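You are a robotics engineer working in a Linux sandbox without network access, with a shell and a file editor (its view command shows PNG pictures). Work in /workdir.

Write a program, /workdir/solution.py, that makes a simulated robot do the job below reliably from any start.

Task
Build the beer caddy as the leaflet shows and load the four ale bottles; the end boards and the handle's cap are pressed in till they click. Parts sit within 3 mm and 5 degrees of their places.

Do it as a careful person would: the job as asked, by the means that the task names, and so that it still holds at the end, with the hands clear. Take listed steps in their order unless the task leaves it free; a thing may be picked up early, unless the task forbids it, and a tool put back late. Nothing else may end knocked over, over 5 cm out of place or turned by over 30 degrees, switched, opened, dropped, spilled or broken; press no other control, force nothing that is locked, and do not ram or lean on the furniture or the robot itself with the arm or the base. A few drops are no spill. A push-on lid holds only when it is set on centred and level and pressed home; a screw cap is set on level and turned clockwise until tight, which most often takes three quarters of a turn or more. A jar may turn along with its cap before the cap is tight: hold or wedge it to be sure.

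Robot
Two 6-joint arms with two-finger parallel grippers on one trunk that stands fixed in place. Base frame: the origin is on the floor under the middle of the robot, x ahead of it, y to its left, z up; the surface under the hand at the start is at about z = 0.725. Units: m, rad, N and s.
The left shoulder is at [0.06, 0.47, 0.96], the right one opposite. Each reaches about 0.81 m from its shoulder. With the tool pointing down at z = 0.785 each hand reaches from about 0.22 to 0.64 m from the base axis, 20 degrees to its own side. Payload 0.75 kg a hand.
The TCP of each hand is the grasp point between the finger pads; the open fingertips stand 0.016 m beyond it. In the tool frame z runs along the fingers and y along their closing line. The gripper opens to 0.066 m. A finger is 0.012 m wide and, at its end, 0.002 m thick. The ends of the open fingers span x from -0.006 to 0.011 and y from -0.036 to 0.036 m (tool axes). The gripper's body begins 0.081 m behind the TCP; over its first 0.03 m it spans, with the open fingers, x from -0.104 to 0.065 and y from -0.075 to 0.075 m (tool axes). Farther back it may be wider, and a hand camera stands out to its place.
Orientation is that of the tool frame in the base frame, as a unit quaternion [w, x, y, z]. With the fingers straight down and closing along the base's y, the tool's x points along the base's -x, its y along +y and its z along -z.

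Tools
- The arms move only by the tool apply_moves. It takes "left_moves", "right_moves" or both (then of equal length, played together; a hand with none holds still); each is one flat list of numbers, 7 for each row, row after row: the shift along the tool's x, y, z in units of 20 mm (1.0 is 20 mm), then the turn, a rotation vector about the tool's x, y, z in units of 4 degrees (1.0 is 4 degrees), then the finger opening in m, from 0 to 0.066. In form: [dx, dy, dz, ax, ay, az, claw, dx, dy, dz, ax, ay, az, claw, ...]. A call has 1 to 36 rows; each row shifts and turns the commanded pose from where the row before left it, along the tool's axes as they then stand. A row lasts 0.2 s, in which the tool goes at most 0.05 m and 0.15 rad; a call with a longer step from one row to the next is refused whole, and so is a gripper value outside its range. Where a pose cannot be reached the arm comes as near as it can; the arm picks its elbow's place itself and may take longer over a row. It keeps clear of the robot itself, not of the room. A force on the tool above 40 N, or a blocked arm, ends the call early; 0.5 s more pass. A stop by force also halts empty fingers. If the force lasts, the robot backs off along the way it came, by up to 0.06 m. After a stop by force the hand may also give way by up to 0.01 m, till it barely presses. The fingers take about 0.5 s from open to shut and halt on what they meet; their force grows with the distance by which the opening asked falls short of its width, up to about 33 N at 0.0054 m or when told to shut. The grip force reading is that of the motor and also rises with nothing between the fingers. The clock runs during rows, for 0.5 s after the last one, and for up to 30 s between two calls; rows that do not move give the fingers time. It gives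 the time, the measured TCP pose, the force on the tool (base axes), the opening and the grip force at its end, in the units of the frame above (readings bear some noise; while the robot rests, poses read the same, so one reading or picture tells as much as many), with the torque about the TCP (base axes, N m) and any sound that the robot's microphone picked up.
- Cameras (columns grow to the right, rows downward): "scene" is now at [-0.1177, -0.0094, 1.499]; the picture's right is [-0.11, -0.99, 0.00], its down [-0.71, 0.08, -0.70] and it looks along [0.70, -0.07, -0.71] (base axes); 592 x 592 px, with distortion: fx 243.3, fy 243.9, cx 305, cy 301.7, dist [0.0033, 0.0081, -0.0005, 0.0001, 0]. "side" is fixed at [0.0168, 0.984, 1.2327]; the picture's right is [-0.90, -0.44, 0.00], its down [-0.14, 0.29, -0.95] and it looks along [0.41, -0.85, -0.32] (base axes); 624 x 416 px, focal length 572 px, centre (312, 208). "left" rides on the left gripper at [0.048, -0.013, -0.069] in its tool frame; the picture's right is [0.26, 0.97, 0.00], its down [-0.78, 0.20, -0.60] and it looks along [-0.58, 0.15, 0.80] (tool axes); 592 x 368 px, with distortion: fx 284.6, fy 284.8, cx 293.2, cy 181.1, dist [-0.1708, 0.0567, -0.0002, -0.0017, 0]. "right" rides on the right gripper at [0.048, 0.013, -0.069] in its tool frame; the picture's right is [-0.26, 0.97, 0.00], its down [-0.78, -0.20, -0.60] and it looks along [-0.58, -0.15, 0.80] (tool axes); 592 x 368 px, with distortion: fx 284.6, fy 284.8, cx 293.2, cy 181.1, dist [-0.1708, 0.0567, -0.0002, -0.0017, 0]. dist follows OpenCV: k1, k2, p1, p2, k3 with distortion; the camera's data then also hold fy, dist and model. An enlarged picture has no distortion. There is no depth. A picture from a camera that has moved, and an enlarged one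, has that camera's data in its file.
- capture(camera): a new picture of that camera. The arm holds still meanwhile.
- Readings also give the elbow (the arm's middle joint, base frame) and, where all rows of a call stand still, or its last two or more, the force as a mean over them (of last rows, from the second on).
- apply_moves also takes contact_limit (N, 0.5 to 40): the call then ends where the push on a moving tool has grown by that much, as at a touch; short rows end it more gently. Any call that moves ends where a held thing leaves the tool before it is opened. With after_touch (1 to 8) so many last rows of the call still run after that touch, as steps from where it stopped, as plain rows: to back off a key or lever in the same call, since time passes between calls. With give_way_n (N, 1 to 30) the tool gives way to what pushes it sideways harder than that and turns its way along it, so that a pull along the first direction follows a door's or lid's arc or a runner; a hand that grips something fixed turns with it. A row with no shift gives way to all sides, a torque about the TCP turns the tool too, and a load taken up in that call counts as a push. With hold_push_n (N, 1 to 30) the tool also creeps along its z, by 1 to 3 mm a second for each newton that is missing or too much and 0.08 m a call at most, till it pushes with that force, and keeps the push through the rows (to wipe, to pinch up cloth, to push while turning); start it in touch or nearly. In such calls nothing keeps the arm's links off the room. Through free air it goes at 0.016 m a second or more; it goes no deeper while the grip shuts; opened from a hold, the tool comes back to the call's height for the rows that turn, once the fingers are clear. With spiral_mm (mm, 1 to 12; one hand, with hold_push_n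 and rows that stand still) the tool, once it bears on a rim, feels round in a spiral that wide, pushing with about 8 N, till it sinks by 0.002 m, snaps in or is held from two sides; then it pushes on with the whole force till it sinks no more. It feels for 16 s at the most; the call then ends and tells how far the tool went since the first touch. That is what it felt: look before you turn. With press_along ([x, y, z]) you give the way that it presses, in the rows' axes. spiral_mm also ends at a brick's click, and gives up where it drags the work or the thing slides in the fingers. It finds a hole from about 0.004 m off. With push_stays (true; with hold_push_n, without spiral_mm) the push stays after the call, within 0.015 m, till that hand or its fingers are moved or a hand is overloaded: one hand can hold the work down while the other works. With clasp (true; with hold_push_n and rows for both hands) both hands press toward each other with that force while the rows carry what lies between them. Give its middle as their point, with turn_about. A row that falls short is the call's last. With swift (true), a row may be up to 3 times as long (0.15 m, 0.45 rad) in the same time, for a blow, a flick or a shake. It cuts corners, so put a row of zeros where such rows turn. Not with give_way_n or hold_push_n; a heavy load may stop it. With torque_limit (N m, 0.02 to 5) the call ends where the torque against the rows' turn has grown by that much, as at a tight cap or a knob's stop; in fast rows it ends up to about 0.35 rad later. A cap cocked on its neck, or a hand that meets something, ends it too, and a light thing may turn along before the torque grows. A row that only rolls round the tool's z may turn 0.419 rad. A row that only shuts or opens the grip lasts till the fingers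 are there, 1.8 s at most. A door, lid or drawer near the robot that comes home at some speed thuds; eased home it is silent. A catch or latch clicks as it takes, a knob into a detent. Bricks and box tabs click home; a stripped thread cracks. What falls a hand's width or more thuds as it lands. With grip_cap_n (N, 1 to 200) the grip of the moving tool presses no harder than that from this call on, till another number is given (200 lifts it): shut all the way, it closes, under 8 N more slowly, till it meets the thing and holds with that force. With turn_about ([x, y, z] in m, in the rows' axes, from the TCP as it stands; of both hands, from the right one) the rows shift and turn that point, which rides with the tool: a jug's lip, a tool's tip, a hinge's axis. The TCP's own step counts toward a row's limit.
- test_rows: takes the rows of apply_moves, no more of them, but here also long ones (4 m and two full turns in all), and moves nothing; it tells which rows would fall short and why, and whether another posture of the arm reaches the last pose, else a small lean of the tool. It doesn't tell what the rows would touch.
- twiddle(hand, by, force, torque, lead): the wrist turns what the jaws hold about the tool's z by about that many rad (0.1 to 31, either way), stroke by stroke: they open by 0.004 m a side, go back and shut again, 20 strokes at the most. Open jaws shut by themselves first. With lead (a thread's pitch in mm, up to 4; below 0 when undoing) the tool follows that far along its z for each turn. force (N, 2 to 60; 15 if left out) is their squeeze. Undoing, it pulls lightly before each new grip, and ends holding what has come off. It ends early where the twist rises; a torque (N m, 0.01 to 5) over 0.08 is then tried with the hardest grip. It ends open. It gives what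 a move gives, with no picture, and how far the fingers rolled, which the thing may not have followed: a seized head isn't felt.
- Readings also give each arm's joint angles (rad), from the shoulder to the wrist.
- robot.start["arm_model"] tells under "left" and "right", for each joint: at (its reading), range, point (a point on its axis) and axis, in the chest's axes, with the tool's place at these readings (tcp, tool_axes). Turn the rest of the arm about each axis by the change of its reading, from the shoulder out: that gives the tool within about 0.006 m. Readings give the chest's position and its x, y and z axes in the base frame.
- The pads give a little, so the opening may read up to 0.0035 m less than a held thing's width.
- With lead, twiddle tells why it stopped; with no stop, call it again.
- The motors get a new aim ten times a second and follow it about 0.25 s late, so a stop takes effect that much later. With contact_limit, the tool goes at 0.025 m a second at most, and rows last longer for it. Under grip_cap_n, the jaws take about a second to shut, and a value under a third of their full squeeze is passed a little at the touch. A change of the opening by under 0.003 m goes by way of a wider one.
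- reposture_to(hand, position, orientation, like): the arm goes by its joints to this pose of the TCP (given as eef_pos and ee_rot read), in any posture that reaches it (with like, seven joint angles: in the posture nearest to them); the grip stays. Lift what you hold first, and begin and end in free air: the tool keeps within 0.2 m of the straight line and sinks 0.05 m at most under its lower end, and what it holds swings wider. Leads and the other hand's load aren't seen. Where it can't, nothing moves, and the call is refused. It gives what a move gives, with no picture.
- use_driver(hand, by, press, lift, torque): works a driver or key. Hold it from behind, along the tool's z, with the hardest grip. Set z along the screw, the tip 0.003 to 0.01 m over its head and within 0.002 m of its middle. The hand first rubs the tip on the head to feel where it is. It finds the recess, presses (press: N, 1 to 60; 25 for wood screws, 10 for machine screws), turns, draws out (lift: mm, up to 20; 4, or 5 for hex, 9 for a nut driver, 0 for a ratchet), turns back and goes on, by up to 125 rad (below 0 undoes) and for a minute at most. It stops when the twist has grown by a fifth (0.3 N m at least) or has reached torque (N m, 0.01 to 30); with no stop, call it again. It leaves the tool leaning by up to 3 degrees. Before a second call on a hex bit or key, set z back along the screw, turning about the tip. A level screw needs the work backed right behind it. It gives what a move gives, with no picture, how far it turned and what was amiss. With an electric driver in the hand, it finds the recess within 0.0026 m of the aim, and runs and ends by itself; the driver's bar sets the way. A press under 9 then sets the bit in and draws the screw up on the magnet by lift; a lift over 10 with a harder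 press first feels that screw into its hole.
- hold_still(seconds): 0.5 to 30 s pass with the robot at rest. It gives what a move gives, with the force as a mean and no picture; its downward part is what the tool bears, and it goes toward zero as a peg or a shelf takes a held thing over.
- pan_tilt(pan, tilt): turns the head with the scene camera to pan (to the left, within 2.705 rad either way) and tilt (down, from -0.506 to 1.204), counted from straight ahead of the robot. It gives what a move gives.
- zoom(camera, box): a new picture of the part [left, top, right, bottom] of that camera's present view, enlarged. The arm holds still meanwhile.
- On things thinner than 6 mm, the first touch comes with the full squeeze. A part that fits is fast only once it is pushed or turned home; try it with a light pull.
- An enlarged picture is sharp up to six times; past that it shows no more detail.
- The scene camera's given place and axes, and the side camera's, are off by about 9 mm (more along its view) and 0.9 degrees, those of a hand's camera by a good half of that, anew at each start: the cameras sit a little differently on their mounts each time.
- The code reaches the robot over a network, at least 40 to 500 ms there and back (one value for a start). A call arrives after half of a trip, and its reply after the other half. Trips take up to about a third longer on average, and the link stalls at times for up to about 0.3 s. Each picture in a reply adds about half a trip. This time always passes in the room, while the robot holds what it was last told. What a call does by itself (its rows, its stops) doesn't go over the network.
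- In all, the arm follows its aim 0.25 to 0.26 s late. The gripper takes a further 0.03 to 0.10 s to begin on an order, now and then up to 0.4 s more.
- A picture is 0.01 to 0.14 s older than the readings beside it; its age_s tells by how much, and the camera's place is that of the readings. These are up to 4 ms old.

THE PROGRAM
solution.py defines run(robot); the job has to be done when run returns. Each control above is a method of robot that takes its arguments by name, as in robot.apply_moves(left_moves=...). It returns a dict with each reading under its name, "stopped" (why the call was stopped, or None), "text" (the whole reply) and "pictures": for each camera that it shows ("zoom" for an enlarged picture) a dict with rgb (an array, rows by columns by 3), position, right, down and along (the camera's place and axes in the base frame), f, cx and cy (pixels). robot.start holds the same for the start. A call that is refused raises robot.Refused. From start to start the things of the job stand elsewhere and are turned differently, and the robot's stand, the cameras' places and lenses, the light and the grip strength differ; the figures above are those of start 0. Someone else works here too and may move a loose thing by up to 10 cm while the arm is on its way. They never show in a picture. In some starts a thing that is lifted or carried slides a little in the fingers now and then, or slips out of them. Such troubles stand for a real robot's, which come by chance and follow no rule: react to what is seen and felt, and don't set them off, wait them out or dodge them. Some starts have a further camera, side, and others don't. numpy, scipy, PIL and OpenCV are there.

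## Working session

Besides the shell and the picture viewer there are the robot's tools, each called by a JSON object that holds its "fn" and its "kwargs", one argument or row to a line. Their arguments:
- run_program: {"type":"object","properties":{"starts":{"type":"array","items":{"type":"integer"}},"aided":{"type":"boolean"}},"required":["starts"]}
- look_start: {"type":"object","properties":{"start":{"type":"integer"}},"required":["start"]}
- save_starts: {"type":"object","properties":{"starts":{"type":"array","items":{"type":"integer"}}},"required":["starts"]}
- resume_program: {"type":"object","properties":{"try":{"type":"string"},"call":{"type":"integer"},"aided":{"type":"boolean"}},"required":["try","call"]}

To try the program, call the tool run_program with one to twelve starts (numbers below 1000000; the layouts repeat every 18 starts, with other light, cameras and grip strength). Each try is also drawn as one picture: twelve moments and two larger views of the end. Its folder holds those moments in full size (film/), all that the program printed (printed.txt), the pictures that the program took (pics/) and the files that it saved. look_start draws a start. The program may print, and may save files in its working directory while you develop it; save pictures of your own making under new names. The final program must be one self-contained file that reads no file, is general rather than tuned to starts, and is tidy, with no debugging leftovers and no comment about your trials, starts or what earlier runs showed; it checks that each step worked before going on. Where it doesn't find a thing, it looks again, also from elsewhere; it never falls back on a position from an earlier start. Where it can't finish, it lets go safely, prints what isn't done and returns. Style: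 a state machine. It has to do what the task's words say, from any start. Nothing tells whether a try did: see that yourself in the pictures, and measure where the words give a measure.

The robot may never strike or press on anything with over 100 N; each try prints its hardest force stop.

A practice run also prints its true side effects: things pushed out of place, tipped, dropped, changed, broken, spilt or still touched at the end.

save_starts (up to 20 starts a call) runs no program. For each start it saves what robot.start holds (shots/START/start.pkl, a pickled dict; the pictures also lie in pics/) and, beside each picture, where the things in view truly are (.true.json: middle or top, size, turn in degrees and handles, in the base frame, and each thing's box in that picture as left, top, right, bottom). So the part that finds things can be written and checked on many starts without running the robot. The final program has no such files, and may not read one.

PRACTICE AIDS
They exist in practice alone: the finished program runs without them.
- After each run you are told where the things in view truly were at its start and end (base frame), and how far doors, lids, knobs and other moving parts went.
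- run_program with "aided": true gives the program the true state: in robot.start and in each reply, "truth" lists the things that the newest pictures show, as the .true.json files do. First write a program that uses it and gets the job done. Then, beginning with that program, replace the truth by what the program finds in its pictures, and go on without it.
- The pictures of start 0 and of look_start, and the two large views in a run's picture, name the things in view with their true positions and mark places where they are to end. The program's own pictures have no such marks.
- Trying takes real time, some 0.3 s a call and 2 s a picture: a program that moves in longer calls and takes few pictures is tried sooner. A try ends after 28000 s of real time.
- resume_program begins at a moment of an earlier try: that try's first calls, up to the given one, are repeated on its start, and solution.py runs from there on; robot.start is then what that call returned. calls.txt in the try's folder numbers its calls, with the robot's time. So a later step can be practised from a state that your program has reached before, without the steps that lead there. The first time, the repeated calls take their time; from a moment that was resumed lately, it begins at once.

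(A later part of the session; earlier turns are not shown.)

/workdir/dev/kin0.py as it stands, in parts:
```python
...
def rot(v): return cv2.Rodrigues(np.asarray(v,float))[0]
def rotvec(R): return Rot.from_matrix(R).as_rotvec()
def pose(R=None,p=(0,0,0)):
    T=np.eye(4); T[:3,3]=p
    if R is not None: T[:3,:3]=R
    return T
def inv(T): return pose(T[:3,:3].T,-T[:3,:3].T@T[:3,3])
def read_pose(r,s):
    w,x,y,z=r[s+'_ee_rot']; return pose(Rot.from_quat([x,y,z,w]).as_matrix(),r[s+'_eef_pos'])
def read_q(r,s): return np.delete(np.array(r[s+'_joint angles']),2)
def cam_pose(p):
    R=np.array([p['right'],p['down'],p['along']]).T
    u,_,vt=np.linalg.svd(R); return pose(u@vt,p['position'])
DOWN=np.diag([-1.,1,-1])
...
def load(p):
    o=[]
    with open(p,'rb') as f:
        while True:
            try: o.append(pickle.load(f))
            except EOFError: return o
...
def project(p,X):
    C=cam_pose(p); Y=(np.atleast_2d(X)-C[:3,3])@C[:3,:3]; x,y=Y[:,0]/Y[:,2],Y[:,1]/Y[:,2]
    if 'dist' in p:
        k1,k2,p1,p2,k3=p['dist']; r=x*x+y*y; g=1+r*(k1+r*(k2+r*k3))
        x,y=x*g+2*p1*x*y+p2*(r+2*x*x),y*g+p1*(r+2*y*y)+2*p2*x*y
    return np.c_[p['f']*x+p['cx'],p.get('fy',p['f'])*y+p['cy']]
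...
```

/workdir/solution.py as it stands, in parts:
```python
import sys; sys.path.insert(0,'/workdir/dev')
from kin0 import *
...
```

View /workdir/pics/m.png

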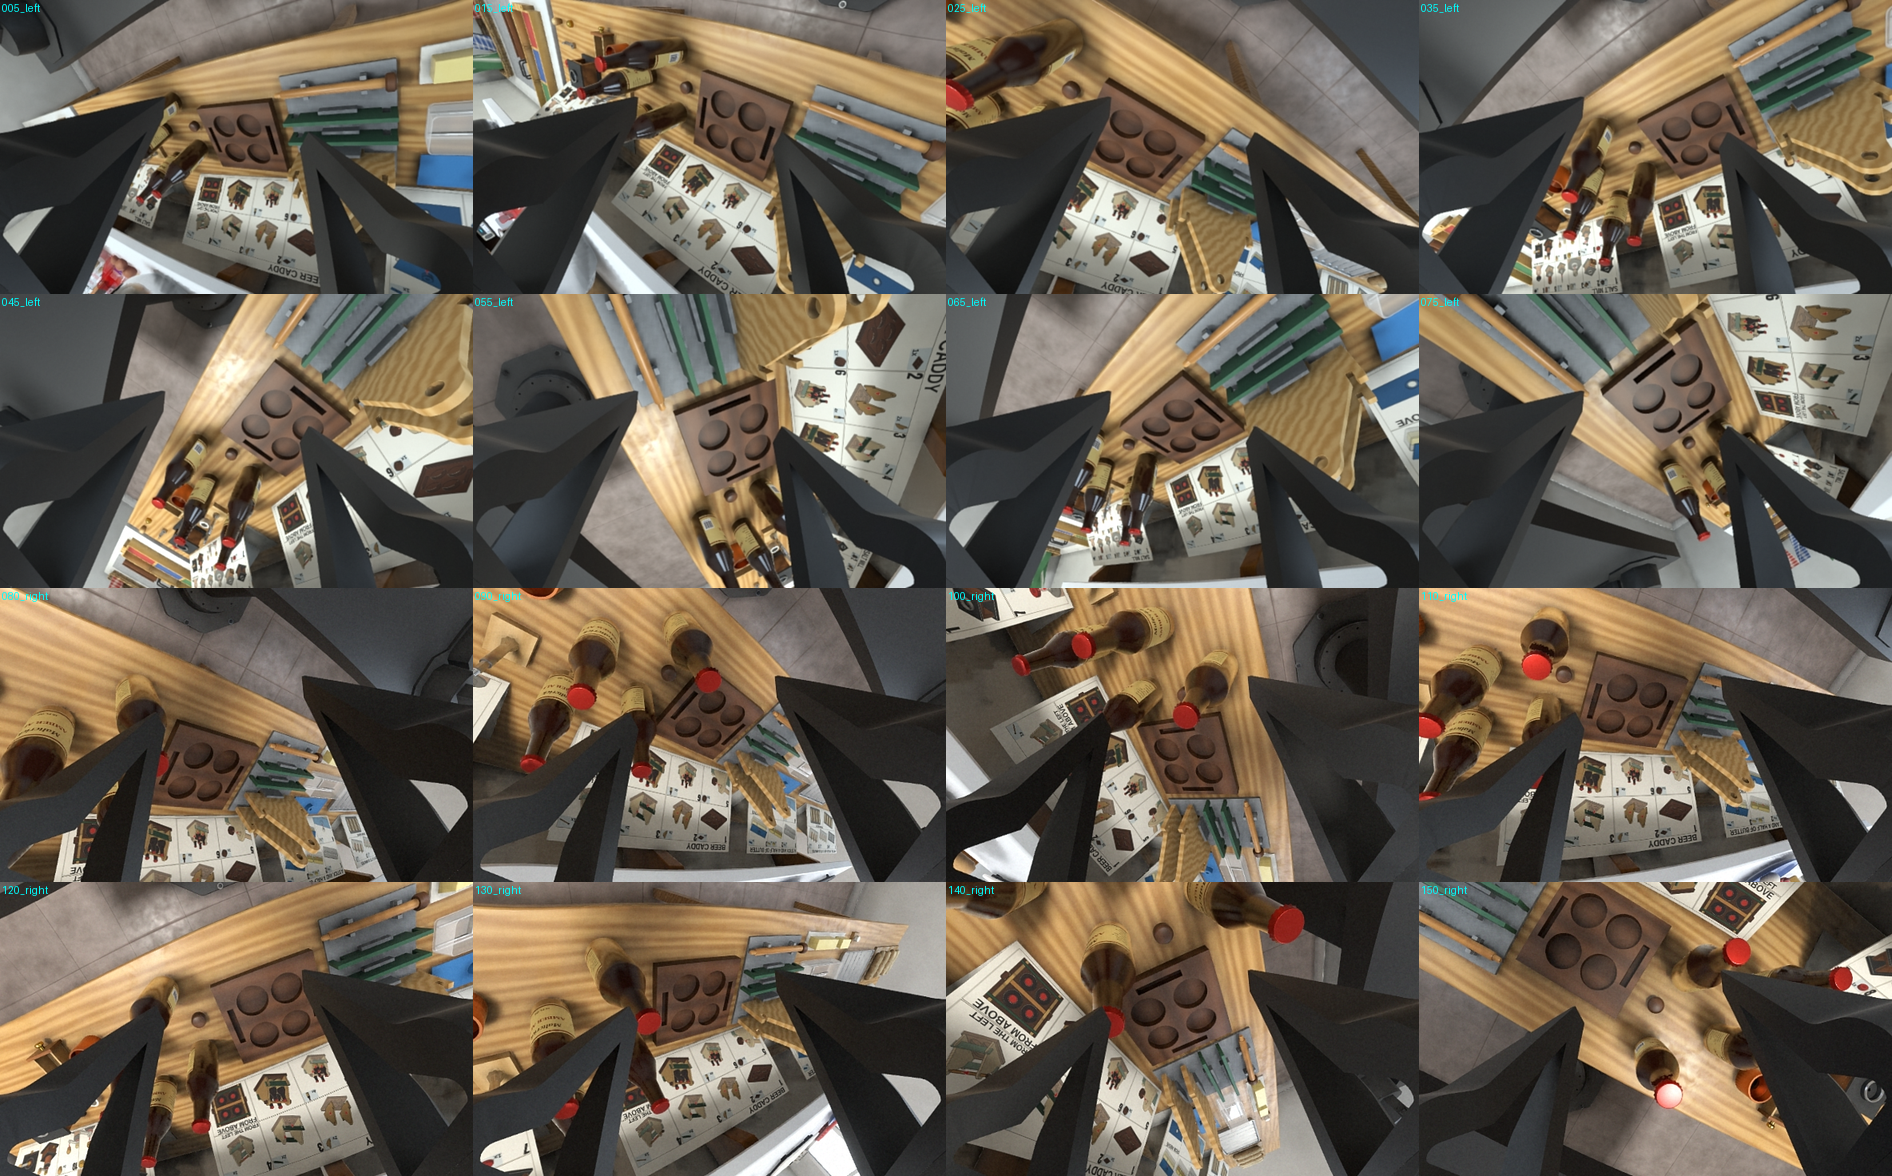

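```bash
cd /workdir; cat > dev/rect.py <<'EOF'
import sys,json; sys.path.insert(0,'/workdir/dev')
from kin0 import *
from scipy.optimize import least_squares
def ld(n):
    p=json.load(open(f'/workdir/runs/003_start7/pics/{n:03d}_zoom.json')); p['rgb']=cv2.imread(f'/workdir/runs/003_start7/pics/{n:03d}_zoom.png'); return p
P={n:ld(n) for n in (6,7,8,9)}
B=pose(rot([0,0,np.radians(-1)]),[.513,-.034,.725]); K=pose(rot([0,0,np.radians(1)]),[.498,.198,.725])
def tf(T,x): return T[:3,:3]@np.array(x)+T[:3,3]
obs=[(8,tf(B,[-.095,.1,.022]),(28,220)),(8,tf(B,[.095,.1,.022]),(376,68)),(7,tf(K,[-.125,.1,.008]),(33,226)),(7,tf(K,[-.125,-.1,.008]),(255,522)),
(9,np.array([.472,-.182,.744]),(284,250)),(6,np.array([.55,.199,.941]),(181,85)),(6,np.array([.6,.2,.941]),(279,47)),(6,tf(K,[.125,-.1,.008]),(457,518)),(8,np.array([.391,-.219,.931]),(311,413))]
C0=cam_pose(P[8])
def setc(x):
    C=pose(rot(x[3:])@C0[:3,:3],C0[:3,3]+x[:3])
    for p in P.values(): p['position']=C[:3,3];p['right'],p['down'],p['along']=C[:3,:3].T
def res(x):
    setc(x); return np.r_[np.ravel([project(P[n],X)[0]-uv for n,X,uv in obs])/3,x[:3]/.01,x[3:]/.015]
s=least_squares(res,np.zeros(6),loss='soft_l1'); print(s.x,np.round(s.fun*3,1)); setc(s.x)
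def rect(p,T,o,u,v,ur,vr,k=4):
    a=np.arange(ur[0]*k,ur[1]*k)/k; b=np.arange(vr[1]*k,vr[0]*k,-1)/k
    A,Bb=np.meshgrid(a,b); X=(np.array(o)+A[...,None]*np.array(u)+Bb[...,None]*np.array(v)).reshape(-1,3)/1000
    uv=project(p,X@T[:3,:3].T+T[:3,3]).reshape(*A.shape,2).astype(np.float32)
    im=cv2.remap(p['rgb'],uv[...,0],uv[...,1],cv2.INTER_CUBIC); im=(255*(im/255.)**.7).astype(np.uint8); ov=im.copy()
    for x in range(-(-ur[0]//10)*10,ur[1],10): cv2.line(ov,((x-ur[0])*k,0),((x-ur[0])*k,im.shape[0]),(255,255,0)); cv2.putText(im,str(x),((x-ur[0])*k+1,10),0,.35,(255,255,255))
    for y in range(-(-vr[0]//10)*10,vr[1],10): cv2.line(ov,(0,(vr[1]-y)*k),(im.shape[1],(vr[1]-y)*k),(255,255,0)); cv2.putText(im,str(y),(0,(vr[1]-y)*k-1),0,.35,(255,255,255))
    return cv2.addWeighted(im,.8,ov,.2,0)
a=rect(P[8],B,[0,0,22],[0,-1,0],[1,0,0],(-110,110),(-110,110))
b=rect(P[6],K,[46,0,8],[0,-1,0],[0,0,1],(-110,110),(-5,215))
c=rect(P[7],K,[-44,0,8],[0,-1,0],[0,0,1],(-110,110),(-10,50))
d=rect(P[7],K,[-95,0,26],[0,-1,0],[.94,0,.335],(-115,105),(-30,30))
cv2.imwrite('/workdir/pics/m.png',np.vstack([np.hstack([a,b]),np.hstack([c,d])]))
EOF
python3 dev/rect.py
```

```text
[ 0.0060032   0.00809849 -0.00785911  0.00322441  0.01302542  0.00194373] [-3.7  0.3  1.2 -2.6 -7.4 -0.  -4.1  3.9  0.4 -2.2  6.4  5.1  8.2  4.7
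  1.9 -4.2 -1.   1.   1.8  2.4 -2.4  0.6  2.6  0.4]
```

View /workdir/pics/m.png

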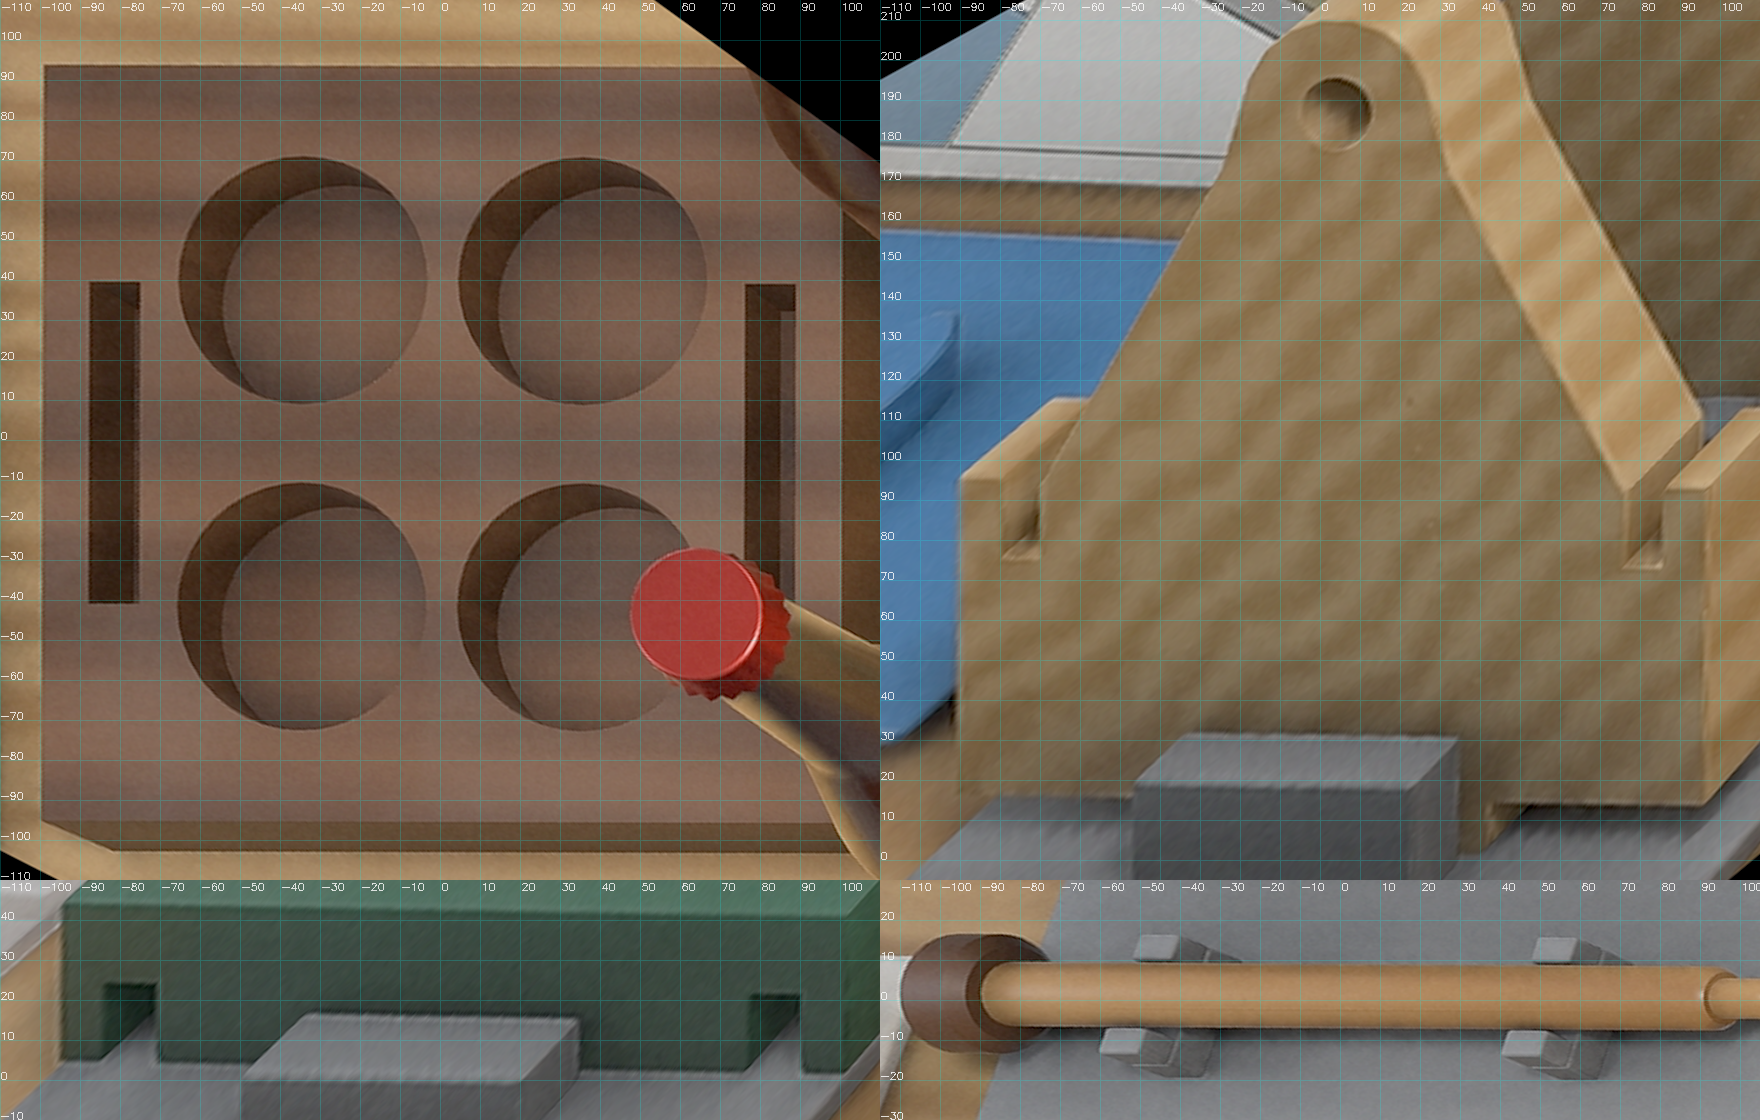

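```bash
cd /workdir; cat > dev/vis0.py <<'EOF'
import sys; sys.path.insert(0,'/workdir/dev')
from kin0 import *
from scipy.spatial import ConvexHull
cv2.setNumThreads(1)
def unit(v): v=np.asarray(v,float); return v/np.linalg.norm(v,axis=-1,keepdims=True)
def tf(T,X): return np.asarray(X)@T[:3,:3].T+T[:3,3]
class Shape:
    def __init__(s,counts=None): s.E=[]; s.L=[]; s.H=[]; s.counts=counts; s.used=[]
    def n(s,l):
        n=max(1,int(round(l/3))) if s.counts is None else s.counts[len(s.used)]
        s.used.append(n); return n
    def line(s,a,b,n1,n2):
        a,b=np.array(a,float),np.array(b,float); n=s.n(np.linalg.norm(b-a)); t=(np.arange(n)+.5)/n
        s.E.append(np.c_[a+t[:,None]*(b-a),np.tile(np.r_[unit(b-a),n1,n2],(n,1))])
    def ring(s,c,r,u,v,top,side,a0=0,a1=2*np.pi):
        n=s.n(r*(a1-a0)); a=a0+(np.arange(n)+.5)/n*(a1-a0); d=np.outer(np.cos(a),u)+np.outer(np.sin(a),v); t=np.cross(np.cross(u,v),d)
        top=np.tile(top,(n,1)); s.E.append(np.c_[c+r*d,t,top,side*d if side else top])
    def hull(s,P):
        if s.counts is None: s.H.append(np.unique(np.round(ConvexHull(np.array(P,float)/1000).equations,6),axis=0))
    def prism(s,poly,u,v,h,o=(0,0,0),smooth=0.35):
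        u,v=np.array(u,float),np.array(v,float); w=np.cross(u,v); P=np.array([o+a*u+b*v for a,b in poly]); N=np.cross(unit(np.roll(P,-1,0)-P),w)
        for i in range(len(P)):
            for g in (1,-1): s.line(P[i]+g*h*w,P[(i+1)%len(P)]+g*h*w,g*w,N[i])
            if np.cross(N[i-1],N[i])@w>smooth: s.line(P[i]-h*w,P[i]+h*w,N[i-1],N[i])
    def slab(s,poly,u,v,h,o=(0,0,0)):
        u,v=np.array(u,float),np.array(v,float); w=np.cross(u,v); s.hull([o+a*u+b*v+g*h*w for a,b in poly for g in(1,-1)])
    def limb(s,z0,r0,z1,r1):
        n=s.n(np.hypot(z1-z0,r1-r0)); t=(np.arange(n)+.5)/n; nr,nz=unit([z1-z0,r0-r1])
        s.L.append(np.c_[z0+t*(z1-z0),r0+t*(r1-r0),np.full(n,nr),np.full(n,nz)])
    def drum(s,*zr): s.hull([(r*np.cos(a),r*np.sin(a),z) for z,r in zr for a in np.arange(12)*np.pi/6])
    def done(s):
        s.E=np.vstack(s.E) if s.E else np.zeros((0,12)); s.E[:,:3]/=1000
        s.L=np.vstack(s.L) if s.L else np.zeros((0,4)); s.L[:,:2]/=1000; return s
    def samples(s,eye):
        P,Tn=s.E[:,:3],s.E[:,3:6]; d=unit(eye-P); ok=np.maximum((d*s.E[:,6:9]).sum(1),(d*s.E[:,9:12]).sum(1))>0.02
        if len(s.L):
            z,r,nr,nz=s.L.T; rho=np.hypot(*eye[:2]); c=(nr*r-nz*(eye[2]-z))/(nr*rho+1e-12); a0=np.arctan2(eye[1],eye[0])
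            for g in (1,-1):
                a=a0+g*np.arccos(np.clip(c,-1,1))
                P=np.vstack([P,np.c_[r*np.cos(a),r*np.sin(a),z]]); Tn=np.vstack([Tn,np.c_[-nz*np.cos(a),-nz*np.sin(a),nr]]); ok=np.r_[ok,np.abs(c)<.95]
        return P,Tn,ok
X,Y,Z=np.eye(3)
def rect(a,b,c,d): return [(a,c),(b,c),(b,d),(a,d)]
D0=dict(slot_y=82,slot_w=6.3,slot_l=40.3,px=41,py=35,pr=31,pz=10,bw=95,bl=100,bh=22,
 ten=40,tenh=12,bow=95,sh=92,nin=75.4,nout=84.6,nz=72,kx=28,kz=170,tz=186,tr=22,hz=186,hr=8.6,bt=6,
 sl=100,sin=75.4,sout=88.6,snz=20,sh2=40,st=4,
 rr=8,rl=178,tipr=5,tipl=193,hdr=15,hdl=12,rx=125,ry=100,rh=8,cr=15,ch=15,capr=13,capz=206,bor=30)
def shapes(D=D0,ref=None):
    class o: pass
    o.__dict__; d=type('d',(),D); S={}
    def new(n): S[n]=Shape(ref[n].used if ref else None); return S[n]
    s=new('base'); s.prism(rect(-d.bw,d.bw,-d.bl,d.bl),X,Y,d.bh/2,(0,0,d.bh/2)); s.slab(rect(-95,95,-100,100),X,Y,11,(0,0,11))
    for g in(1,-1):
        R=[(a,g*d.slot_y+b,d.bh) for a,b in rect(-d.slot_l,d.slot_l,-d.slot_w,d.slot_w)]
        for i in range(4): s.line(R[i-1],R[i],Z,Z)
        for h in(1,-1): s.ring(np.array([h*d.px,g*d.py,d.bh]),d.pr,X,Y,Z,0)
    s=new('board'); half=[(d.ten,0),(d.ten,d.tenh),(d.bow,d.tenh),(d.bow,d.sh),(d.nout,d.sh),(d.nout,d.nz),(d.nin,d.nz),(d.nin,d.sh),(d.kx,d.kz)]+[(d.tr*np.cos(a),d.tz+d.tr*np.sin(a)) for a in np.radians(np.arange(15,90,10))]
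    mir=lambda h:h+[(-a,b) for a,b in h[::-1]]
    s.prism(mir(half),X,Z,d.bt)
    for g in(1,-1): s.ring(np.array([0,g*d.bt,d.hz]),d.hr,X,Z,g*Y,0); s.slab(rect(g*84.6,g*95,60,92),X,Z,6)
    s.slab(rect(-40,40,0,20),X,Z,6); s.slab(rect(-95,95,12,72),X,Z,6); s.slab(mir([(75.4,60),(75.4,92),(28,170)]),X,Z,6); s.slab(mir([(28,160)]+half[8:]),X,Z,6)
    s=new('slat'); s.prism(mir([(d.sin,0),(d.sin,d.snz),(d.sout,d.snz),(d.sout,0),(d.sl,0),(d.sl,d.sh2)]),Y,Z,d.st)
    for r in (rect(-100,100,20,40),rect(-75.4,75.4,0,30),rect(88.6,100,0,30),rect(-100,-88.6,0,30)): s.slab(r,Y,Z,4)
    s=new('rack'); s.prism(rect(-d.rx,d.rx,-d.ry,d.ry),X,Y,d.rh/2,(0,0,d.rh/2)); s.slab(rect(-125,125,-100,100),X,Y,4,(0,0,4))
    for x,w,h in ((-40,11,20),(5,11,20),(52,14,40),(102,14,40)): s.slab(rect(x-w,x+w,-36,36),X,Y,h/2,(0,0,h/2))
    s=new('handle'); s.limb(0,d.rr,d.rl-2,d.rr); s.limb(d.rl+1,d.tipr,d.tipl-2,d.tipr); s.limb(-d.hdl,d.hdr,0,d.hdr)
    s.ring(0*Z,d.hdr,X,Y,Z,1); s.ring(0*Z,d.rr,X,Y,0*Z,1); s.ring(d.rl*Z,d.rr-.5,X,Y,Z,1); s.ring(d.tipl*Z,d.tipr-.7,X,Y,Z,1); s.ring(-d.hdl*Z,d.hdr-.5,X,Y,0*Z,1)
    s.drum((-14,13),(-11,15),(0,15)); s.drum((-5,8),(177,8)); s.drum((170,5),(192,5))
    s=new('cap'); s.limb(0,d.cr,d.ch-1,d.cr); s.ring(0*Z,d.cr,X,Y,-Z,1); s.ring(d.ch*Z,d.cr-.3,X,Y,Z,0); s.drum((0,15),(14,15))
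    s=new('bottle'); s.limb(10,d.bor,110,d.bor); s.ring(d.capz*Z,d.capr,X,Y,Z,0); s.drum((0,30),(120,30),(155,15)); s.drum((150,15),(205,13))
    return {k:v.done() for k,v in S.items()}
def finger_hulls(w):
    s=Shape()
    for g in(1,-1): s.hull([(x,g*(w*500+y),z) for x,y,z in [(-10,-4,20),(12,-4,20),(-10,6,20),(12,6,20),(-25,-4,-75),(28,-4,-75),(-25,40,-75),(28,40,-75)]])
    return s.H
def hidden(hulls,eye,P,shrink=0.0004):
    out=np.zeros(len(P),bool); d=P-eye
    for H in hulls:
        num=-(H[:,:3]@eye+H[:,3]+shrink); den=d@H[:,:3].T; t=num/np.where(np.abs(den)<1e-12,1e-12,den)
        a=np.where(den<0,t,0).max(1); b=np.where(den>=0,t,1).min(1); out|=(a<b)&(a<1)&(b>0)
    return out
class Pic:
    def __init__(s,p):
        rgb=p['rgb']; s.f,s.cx,s.cy=p['f'],p['cx'],p['cy']; s.h,s.w=rgb.shape[:2]
        if 'dist' in p:
            K=np.array([[p['f'],0,p['cx']-.5],[0,p['fy'],p['cy']-.5],[0,0,1]]); K2=K.copy(); K2[1,1]=p['f']
            m=cv2.initUndistortRectifyMap(K,np.array(p['dist']),None,K2,(s.w,s.h),cv2.CV_32FC1); rgb=cv2.remap(rgb,*m,cv2.INTER_CUBIC)
        s.cx-=.5; s.cy-=.5
        s.rgb=rgb; s.log=np.log(cv2.GaussianBlur(rgb.astype(np.float32),(0,0),0.8)+25); s.C=cam_pose(p); s._dt=None
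    def dt(s):
        if s._dt is None:
            g=cv2.GaussianBlur(s.log,(0,0),0.7); gx=cv2.Sobel(g,cv2.CV_32F,1,0)/8; gy=cv2.Sobel(g,cv2.CV_32F,0,1)/8
            e=cv2.Canny((gx*1e4).astype(np.int16),(gy*1e4).astype(np.int16),200,400,L2gradient=True)>0
            a=0.5*np.arctan2(2*(gx*gy).sum(2),(gx*gx-gy*gy).sum(2)); s.e=e
            s._dt=np.array([cv2.distanceTransform((~(e&(np.cos(2*(a-k*np.pi/12))>np.cos(2*np.radians(17))))).astype(np.uint8),cv2.DIST_L2,3) for k in range(12)])
        return s._dt
    def proj(s,P,C=None):
        C=s.C if C is None else C; Q=(P-C[:3,3])@C[:3,:3]; return s.f*Q[:,:2]/Q[:,2:]+[s.cx,s.cy],Q
    def jac(s,Q):
        J=np.zeros((len(Q),2,3)); J[:,0,0]=J[:,1,1]=1; J[:,:,2]=-Q[:,:2]/Q[:,2:]; return (J*(s.f/Q[:,2])[:,None,None])@s.C[:3,:3].T
    def profile(s,uv,n,L):
        t=np.c_[-n[:,1],n[:,0]]; o=np.arange(-L-2,L+3)
        acc=0
        for k in(-2,-1,0,1,2):
            g=(uv[:,None]+k*t[:,None]+o[None,:,None]*n[:,None]).astype(np.float32); acc=acc+cv2.remap(s.log,g,None,cv2.INTER_LINEAR,borderMode=cv2.BORDER_REPLICATE)
        d=(acc[:,2:]-acc[:,:-2])/10; m=np.sqrt((d*d).mean(2)); a,b,c=m[:,:-2],m[:,1:-1],m[:,2:]
        pk=(b>a)&(b>=c); off=o[2:-2]+np.where(pk,0.5*(a-c)/np.minimum(a-2*b+c,-1e-9),0)
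        return off,np.where(pk,b,0)
def visible(pic,S,objs,extra=()):
    eye=pic.C[:3,3]; out=[]
    for k,(kind,T) in enumerate(objs):
        P,Tn,ok=S[kind].samples(tf(inv(T),eye)); i=np.nonzero(ok)[0]; out.append(np.c_[tf(T,P[i]),Tn[i]@T[:3,:3].T,np.full(len(i),k),i])
    A=np.vstack(out); uv,Q=pic.proj(A[:,:3]); A=A[(Q[:,2]>.02)&(uv>4).all(1)&(uv<[pic.w-5,pic.h-5]).all(1)]
    for H,T in [(S[k].H,T) for k,T in objs]+list(extra):
        I=inv(T); A=A[~hidden(H,tf(I,eye),tf(I,A[:,:3]))]
    return A
def geom(pic,A):
    uv,Q=pic.proj(A[:,:3]); J=pic.jac(Q); t=unit(np.einsum('nij,nj->ni',J,A[:,3:6])); n=np.c_[-t[:,1],t[:,0]]
    r=A[:,:3]-pic.C[:3,3]; Jc=-np.concatenate([J,np.cross(r[:,None],J)],2)
    return uv,n,Jc
def bump(T,d): return pose(rot(d[3:])@T[:3,:3],T[:3,3]+d[:3])
def search(pic,A,sig,rs,N=1500):
    A=A[rs.permutation(len(A))[:400]]; DT=pic.dt(); C0=pic.C.copy(); mu=np.zeros(6); Cv=np.diag(sig**2)
    for it in range(9):
        uv,n,J=geom(pic,A); k=np.round(np.arctan2(n[:,1],n[:,0])/(np.pi/12)).astype(int)%12
        d=rs.randn(N,6)@np.linalg.cholesky(Cv).T; sh=(d@J.reshape(-1,6).T).reshape(N,-1,2); spread=np.sqrt((sh**2).mean())
        U=np.rint(uv+sh).astype(int); D=DT[k,np.clip(U[...,1],0,pic.h-1),np.clip(U[...,0],0,pic.w-1)]
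        sc=np.clip(spread/4,1.5,8); c=np.minimum(D/sc,1).mean(1); e=d[np.argsort(c)[:15]]; b=e[0]
        Cv=.6*((e-b).T@(e-b))/len(e)+.1*Cv; pic.C=bump(pic.C,b)
    return c.min()
def match(pic,uv,n,s):
    off,m=pic.profile(uv,n,int(3*s+2)); w=np.minimum(m,.06)*(m>.008)*np.exp(-.5*(off/s)**2); j=w.argmax(1); i=np.arange(len(j))
    return off[i,j],np.where(w[i,j]>0,np.minimum(m[i,j]/.04,1),0)
def refine(pic,S,objs,extra):
    for s in(3,2,1.5,1.2,1,1):
        if s in(3,1.5): A=visible(pic,S,objs,extra(pic.C))
        uv,n,J=geom(pic,A); r,w=match(pic,uv,n,s); H=np.einsum('ni,nij->nj',n,J); d=np.zeros(6)
        for i in range(3):
            W=w/(1+((r-H@d)/(.6*s))**2)**2; d=np.linalg.solve(H.T@(H*W[:,None])+np.eye(6)*1e3,H.T@(W*r))
        pic.C=bump(pic.C,d)
    uv,n,J=geom(pic,A); r,w=match(pic,uv,n,1.5)
    return A,uv,n,r,w
def draw(pic,uv,r=None,w=None,k=2):
    im=cv2.resize(pic.rgb[...,::-1],None,fx=k,fy=k,interpolation=cv2.INTER_CUBIC)
    for i,p in enumerate(uv): cv2.circle(im,tuple(np.rint(((p+.5)*k-.5)*16).astype(int)),10,(0,255,0) if r is None or(abs(r[i])<1 and w[i]>0) else(0,0,255),-1,cv2.LINE_AA,4)
    return im
def truth_objs(things):
    o=[]; rz=lambda d:rot(Z*np.radians(d))
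    for t in things:
        c=np.array(t['centre']); y=t['yaw']; n=t['name']
        if n=='caddy base': o.append(('base',pose(rz(y+90),c-[0,0,.011])))
        if n=='parts rack': o.append(('rack',pose(rz(y+90),c-[0,0,.02])))
        if n=='caddy slat': o.append(('slat',pose(rz(y+90),c-[0,0,.02])))
        if n=='caddy end board': o.append(('board',pose(rz(y+90),c-[0,0,.104])))
        if n=='ale bottle': o.append(('bottle',pose(None,c-[0,0,.103])))
        if n=='handle end cap': o.append(('cap',pose(None,[*c[:2],.725])))
        if n=='caddy handle': o.append(('handle',pose(rz(y)@rot(X*np.pi/2),c)@pose(None,[0,0,-.0895])))
    if not any(k=='rack' for k,_ in o):
        T=min([T for k,T in o if k=='slat'],key=lambda T:T[0,3]); o.append(('rack',T@pose(None,[.04,0,-.008])))
    return o
EOF
cat > dev/fit1.py <<'EOF'
from vis0 import *
import time
S=shapes(); rs=np.random.RandomState(0); ALL={}
for st in (7,13,14):
    L=load(f'/workdir/runs/005_start{st}/log.pkl'); start=L[0][2]; objs=truth_objs(start['truth']); V=[]; ims=[]
    for n,k,r in L[1:]:
        if n=='apply_moves': last=r
        if n=='cmd': cmd=k['T']
        if n in('capture','zoom'):
            c=k['camera']; p=list(r['pictures'].values())[0]; pic=Pic(p); C0=pic.C.copy()
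            if c in('left','right'):
                M=inv(C0)@read_pose(last,c); FH=finger_hulls(.066); extra=lambda C:[(FH,C@M)]
            else: extra=lambda C:[]
            if n=='capture':
                best=None
                for tr in range(4):
                    pic.C=C0.copy(); search(pic,visible(pic,S,objs,extra(pic.C)),np.array([.007]*3+[.05 if c in('left','right') else .015]*3),rs); o=refine(pic,S,objs,extra); q=np.mean((np.abs(o[3])<1)&(o[4]>0))
                    if best is None or q>best[0]: best=(q,pic.C,o)
                    if q>.65: break
                q,pic.C,o=best; Cp=pic.C
            else:
                pic.C=Cp; o=refine(pic,S,objs,extra); q=np.mean((np.abs(o[3])<1)&(o[4]>0))
            A,uv,nn,rr,w=o
            if n=='capture' and st==7: print(st,c,n,'%.2f'%q,np.round((pic.C-C0)[:3,3]*1e3,1),np.round(np.degrees(rotvec(pic.C[:3,:3]@C0[:3,:3].T)),2),np.round(read_q(last,c),2) if c in('left','right') else '')
            V.append(dict(cam=c,kind=n,p=p,C0=C0,C=pic.C,q=q,last={k:v for k,v in last.items() if k!='truth'},cmd=cmd)); ims.append(draw(pic,uv,rr,w))
    ALL[st]=(objs,V,{k:v for k,v in start.items() if k!='pictures'}); print(st,np.round([v['q'] for v in V],2))
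    if st==7: cv2.imwrite('/workdir/pics/m.png',np.vstack([ims[0][:736],ims[13][:736]]))
pickle.dump(ALL,open('/workdir/dev/fit1.pkl','wb'))
EOF
cd dev; time OMP_NUM_THREADS=1 python3 fit1.py
```

```text
7 left capture 0.83 [-10.1   2.3  -0.7] [-0.6  -0.97 -0.87] [ 0.56 -0.22  1.85  0.46  1.35 -0.12]
7 left capture 0.84 [-8.5  1.4  1.6] [-0.96 -0.4  -0.82] [0.72 0.   1.66 0.29 1.49 0.19]
7 left capture 0.83 [-8.3  1.4  1.7] [-0.78 -0.41 -0.81] [0.64 0.11 1.65 0.35 1.34 0.16]
7 left capture 0.82 [-10.3  -3.2   1.9] [-0.4  -1.15 -0.56] [0.71 0.01 1.66 0.56 1.12 0.41]
7 left capture 0.83 [-11.   -0.6  -1.6] [-0.97 -1.32 -0.78] [ 0.73 -0.22  1.78  0.41  1.18  0.62]
7 left capture 0.87 [-9.8  0.2  0.8] [-1.53 -0.6  -0.89] [0.96 0.24 1.1  0.24 1.59 0.97]
7 left capture 0.83 [-9.4 -0.9  3.4] [-1.53 -0.2  -1.47] [ 1.21  0.78  0.54 -0.06  1.74  1.52]
7 left capture 0.77 [-8.8 -5.7  0.2] [-0.42 -1.28 -1.24] [ 1.22  0.3   1.42 -0.24  0.8   2.01]
7 left capture 0.82 [-6.1  0.9  2.4] [-0.83  0.51 -1.02] [ 1.06  0.74  0.48 -0.04  2.    0.31]
7 left capture 0.80 [-7.7  1.3  0.4] [-0.59 -0.05 -0.98] [1.06 0.5  0.79 0.07 1.82 0.24]
7 left capture 0.78 [-4.5  0.6  3.3] [-0.57  0.37 -0.97] [0.92 0.32 0.94 0.1  1.79 0.22]
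7 left capture 0.83 [-7.5  0.4  2.3] [-0.84 -0.56 -0.69] [0.67 0.78 0.46 0.27 1.9  0.22]
7 left capture 0.77 [-4.4  4.6 -0.9] [-0.72 -0.23 -0.88] [ 0.66  0.58  0.68  0.28  1.98 -0.51]
7 left capture 0.76 [-2.6  4.3 -0.6] [-0.18 -0.41 -0.88] [ 0.62  0.41  1.15  0.22  1.6  -1.04]
7 left capture 0.79 [-1.4  4.3  2.5] [ 0.23 -0.34 -1.13] [ 0.59  0.3   1.35 -0.11  1.48 -1.35]
7 left capture 0.75 [0.3 4.2 2.4] [ 0.42  0.01 -0.98] [ 0.81  0.18  1.57 -0.3   1.18 -1.16]
7 left capture 0.78 [-0.1  7.3 -2.4] [-0.51 -0.1  -1.22] [ 0.6   0.07  1.62  0.24  1.38 -0.91]
7 left capture 0.74 [-4.7  6.4 -1.3] [-0.17 -0.23 -1.39] [ 0.94 -0.25  1.8  -0.12  1.39 -0.53]
7 left capture 0.78 [-7.2  4.  -0.8] [-0.24 -0.44 -1.17] [ 0.78 -0.07  1.81  0.07  1.16 -0.29]
7 left capture 0.84 [-6.3  3.3  1.6] [-0.27  0.01 -1.14] [ 0.74 -0.01  1.6  -0.02  1.41 -0.21]
7 left capture 0.81 [-7.1  1.8  1.7] [-0.56 -0.66 -0.57] [ 0.58  0.34  1.42  0.62  1.44 -0.23]
7 left capture 0.82 [2.6 4.5 1.7] [ 0.52 -0.82 -0.78] [ 0.53  0.33  1.34  0.16  1.15 -1.93]
7 right capture 0.85 [-1.2 -3.5  0.7] [ 1.08 -2.82  6.46] [ 0.5  -0.03  1.77  0.46  1.52 -0.24]
7 right capture 0.86 [-3.2 -3.7  0.9] [ 0.98 -3.76  5.81] [ 0.32  0.01  1.53  0.61  1.72 -0.15]
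7 right capture 0.87 [-2.6 -3.6 -0.4] [ 0.83 -3.22  6.24] [ 0.47  0.13  1.47  0.47  1.6  -0.27]
7 right capture 0.84 [-1.1 -3.9  1.8] [-0.32 -2.36  6.62] [ 0.35 -0.01  1.57  0.3   1.6  -0.51]
7 right capture 0.84 [ 0.3 -3.3  2.1] [ 0.16 -1.9   6.55] [ 0.5  -0.02  1.57  0.25  1.64 -0.63]
7 right capture 0.82 [ 1.7 -3.1  4.2] [-0.69 -0.05  6.84] [ 0.78 -0.29  1.76 -0.08  1.73 -0.42]
7 right capture 0.85 [ 1.  -1.1  5.4] [-2.44  0.4   6.43] [ 0.82 -0.11  1.76 -0.33  1.44 -0.5 ]
7 right capture 0.83 [0.9 0.1 6.4] [-3.5  -0.5   6.21] [ 1.06 -0.15  1.92 -0.47  1.22 -0.44]
7 right capture 0.89 [-2.3 -1.6  2.4] [-1.95 -0.32  6.67] [ 0.98 -0.15  1.76 -0.23  1.49  0.19]
7 right capture 0.88 [-3.6 -3.   0. ] [-0.01 -2.71  6.56] [0.67 0.11 1.37 0.3  1.55 0.17]
7 right capture 0.84 [-4.3 -1.8  1.2] [ 0.81 -1.87  6.52] [0.66 0.52 1.03 0.26 1.67 0.1 ]
7 right capture 0.85 [-4.6  1.2  3.2] [ 0.97 -2.86  6.12] [0.79 0.53 0.9  0.48 1.65 0.7 ]
7 right capture 0.87 [-4.3 -1.4  2.5] [ 0.61 -1.3   6.85] [0.87 0.38 1.02 0.18 1.7  1.12]
7 right capture 0.89 [-8.6 -2.4 -0.1] [ 0.99 -3.17  6.16] [0.64 0.89 0.36 0.42 1.83 0.83]
7 right capture 0.86 [-4.2 -1.4  2. ] [-0.4  -3.95  6.23] [0.75 0.07 1.68 0.48 1.07 0.47]
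7 right capture 0.86 [-4.3 -2.3  0.4] [-0.9  -4.14  5.69] [ 0.44 -0.27  2.01  0.58  1.19  0.02]
7 right capture 0.84 [-1.2 -2.5  1. ] [-0.18 -3.08  6.61] [ 0.62 -0.1   1.92  0.39  1.2  -0.31]
7 right capture 0.88 [-0.2 -2.9  2.6] [-0.32 -0.85  6.84] [ 0.58  0.35  1.1   0.06  1.74 -0.51]
7 right capture 0.87 [ 1.3 -3.6  2. ] [ 0.35 -1.69  6.66] [ 0.39  0.58  0.92  0.23  1.78 -0.92]
7 right capture 0.87 [ 3.8 -1.4  3.9] [-1.56 -1.24  6.8 ] [ 0.43  0.36  1.12  0.02  1.53 -1.45]
7 right capture 0.89 [0.5 4.7 5. ] [-2.8  -1.7   6.28] [ 0.64  0.45  1.03 -0.16  1.31 -2.44]
7 right capture 0.85 [-2.8  9.3  5.8] [-3.61 -2.38  5.93] [ 0.77  0.15  1.51 -0.24  0.99 -2.99]
7 scene capture 0.55 [1.4 9.8 0.6] [-0.19  0.47  0.26] 
7 side capture 0.79 [ 6.6 -4.6 -1.5] [-0.23 -0.15  0.11] 
7 [0.83 0.85 0.84 0.88 0.83 0.88 0.82 0.89 0.83 0.87 0.87 0.88 0.83 0.89
 0.77 0.85 0.82 0.84 0.8  0.81 0.78 0.86 0.83 0.85 0.77 0.81 0.76 0.78
 0.79 0.85 0.75 0.85 0.78 0.84 0.74 0.83 0.78 0.86 0.84 0.87 0.81 0.8
 0.82 0.86 0.85 0.87 0.86 0.87 0.87 0.85 0.84 0.87 0.84 0.86 0.82 0.9
 0.85 0.89 0.83 0.9  0.89 0.91 0.88 0.9  0.84 0.87 0.85 0.85 0.87 0.88
 0.89 0.87 0.86 0.91 0.86 0.91 0.84 0.86 0.88 0.9  0.87 0.91 0.87 0.88
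 0.89 0.9  0.85 0.86 0.55 0.56 0.34 0.79 0.84 0.76]
13 [0.84 0.83 0.87 0.88 0.88 0.84 0.87 0.86 0.82 0.84 0.84 0.85 0.85 0.87
 0.86 0.86 0.83 0.88 0.78 0.83 0.83 0.86 0.81 0.8  0.82 0.84 0.81 0.85
 0.82 0.83 0.86 0.89 0.85 0.89 0.9  0.86 0.83 0.89 0.85 0.89 0.84 0.88
 0.91 0.87 0.71 0.79 0.75 0.8  0.73 0.77 0.75 0.81 0.71 0.79 0.74 0.82
 0.77 0.78 0.77 0.77 0.77 0.86 0.79 0.77 0.76 0.81 0.78 0.84 0.76 0.81
 0.74 0.76 0.72 0.85 0.73 0.78 0.79 0.81 0.78 0.83 0.8  0.81 0.75 0.73
 0.72 0.75 0.74 0.76 0.51 0.29 0.48 0.84 0.79 0.77]
14 [0.79 0.8  0.85 0.83 0.77 0.89 0.81 0.76 0.81 0.82 0.82 0.74 0.78 0.79
 0.76 0.78 0.74 0.75 0.8  0.76 0.75 0.72 0.84 0.81 0.73 0.7  0.83 0.81
 0.79 0.78 0.81 0.78 0.83 0.85 0.79 0.81 0.78 0.81 0.78 0.78 0.83 0.32
 0.81 0.91 0.85 0.83 0.85 0.87 0.88 0.85 0.88 0.86 0.89 0.83 0.86 0.83
 0.87 0.83 0.87 0.89 0.87 0.8  0.88 0.83 0.89 0.89 0.89 0.94 0.83 0.82
 0.86 0.81 0.84 0.87 0.89 0.86 0.86 0.87 0.87 0.78 0.82 0.88 0.84 0.85
 0.83 0.84 0.81 0.85 0.63 0.59 0.54 0.75 0.71 0.76]
real	0m38.949s
user	0m37.382s
sys	0m1.474s
```

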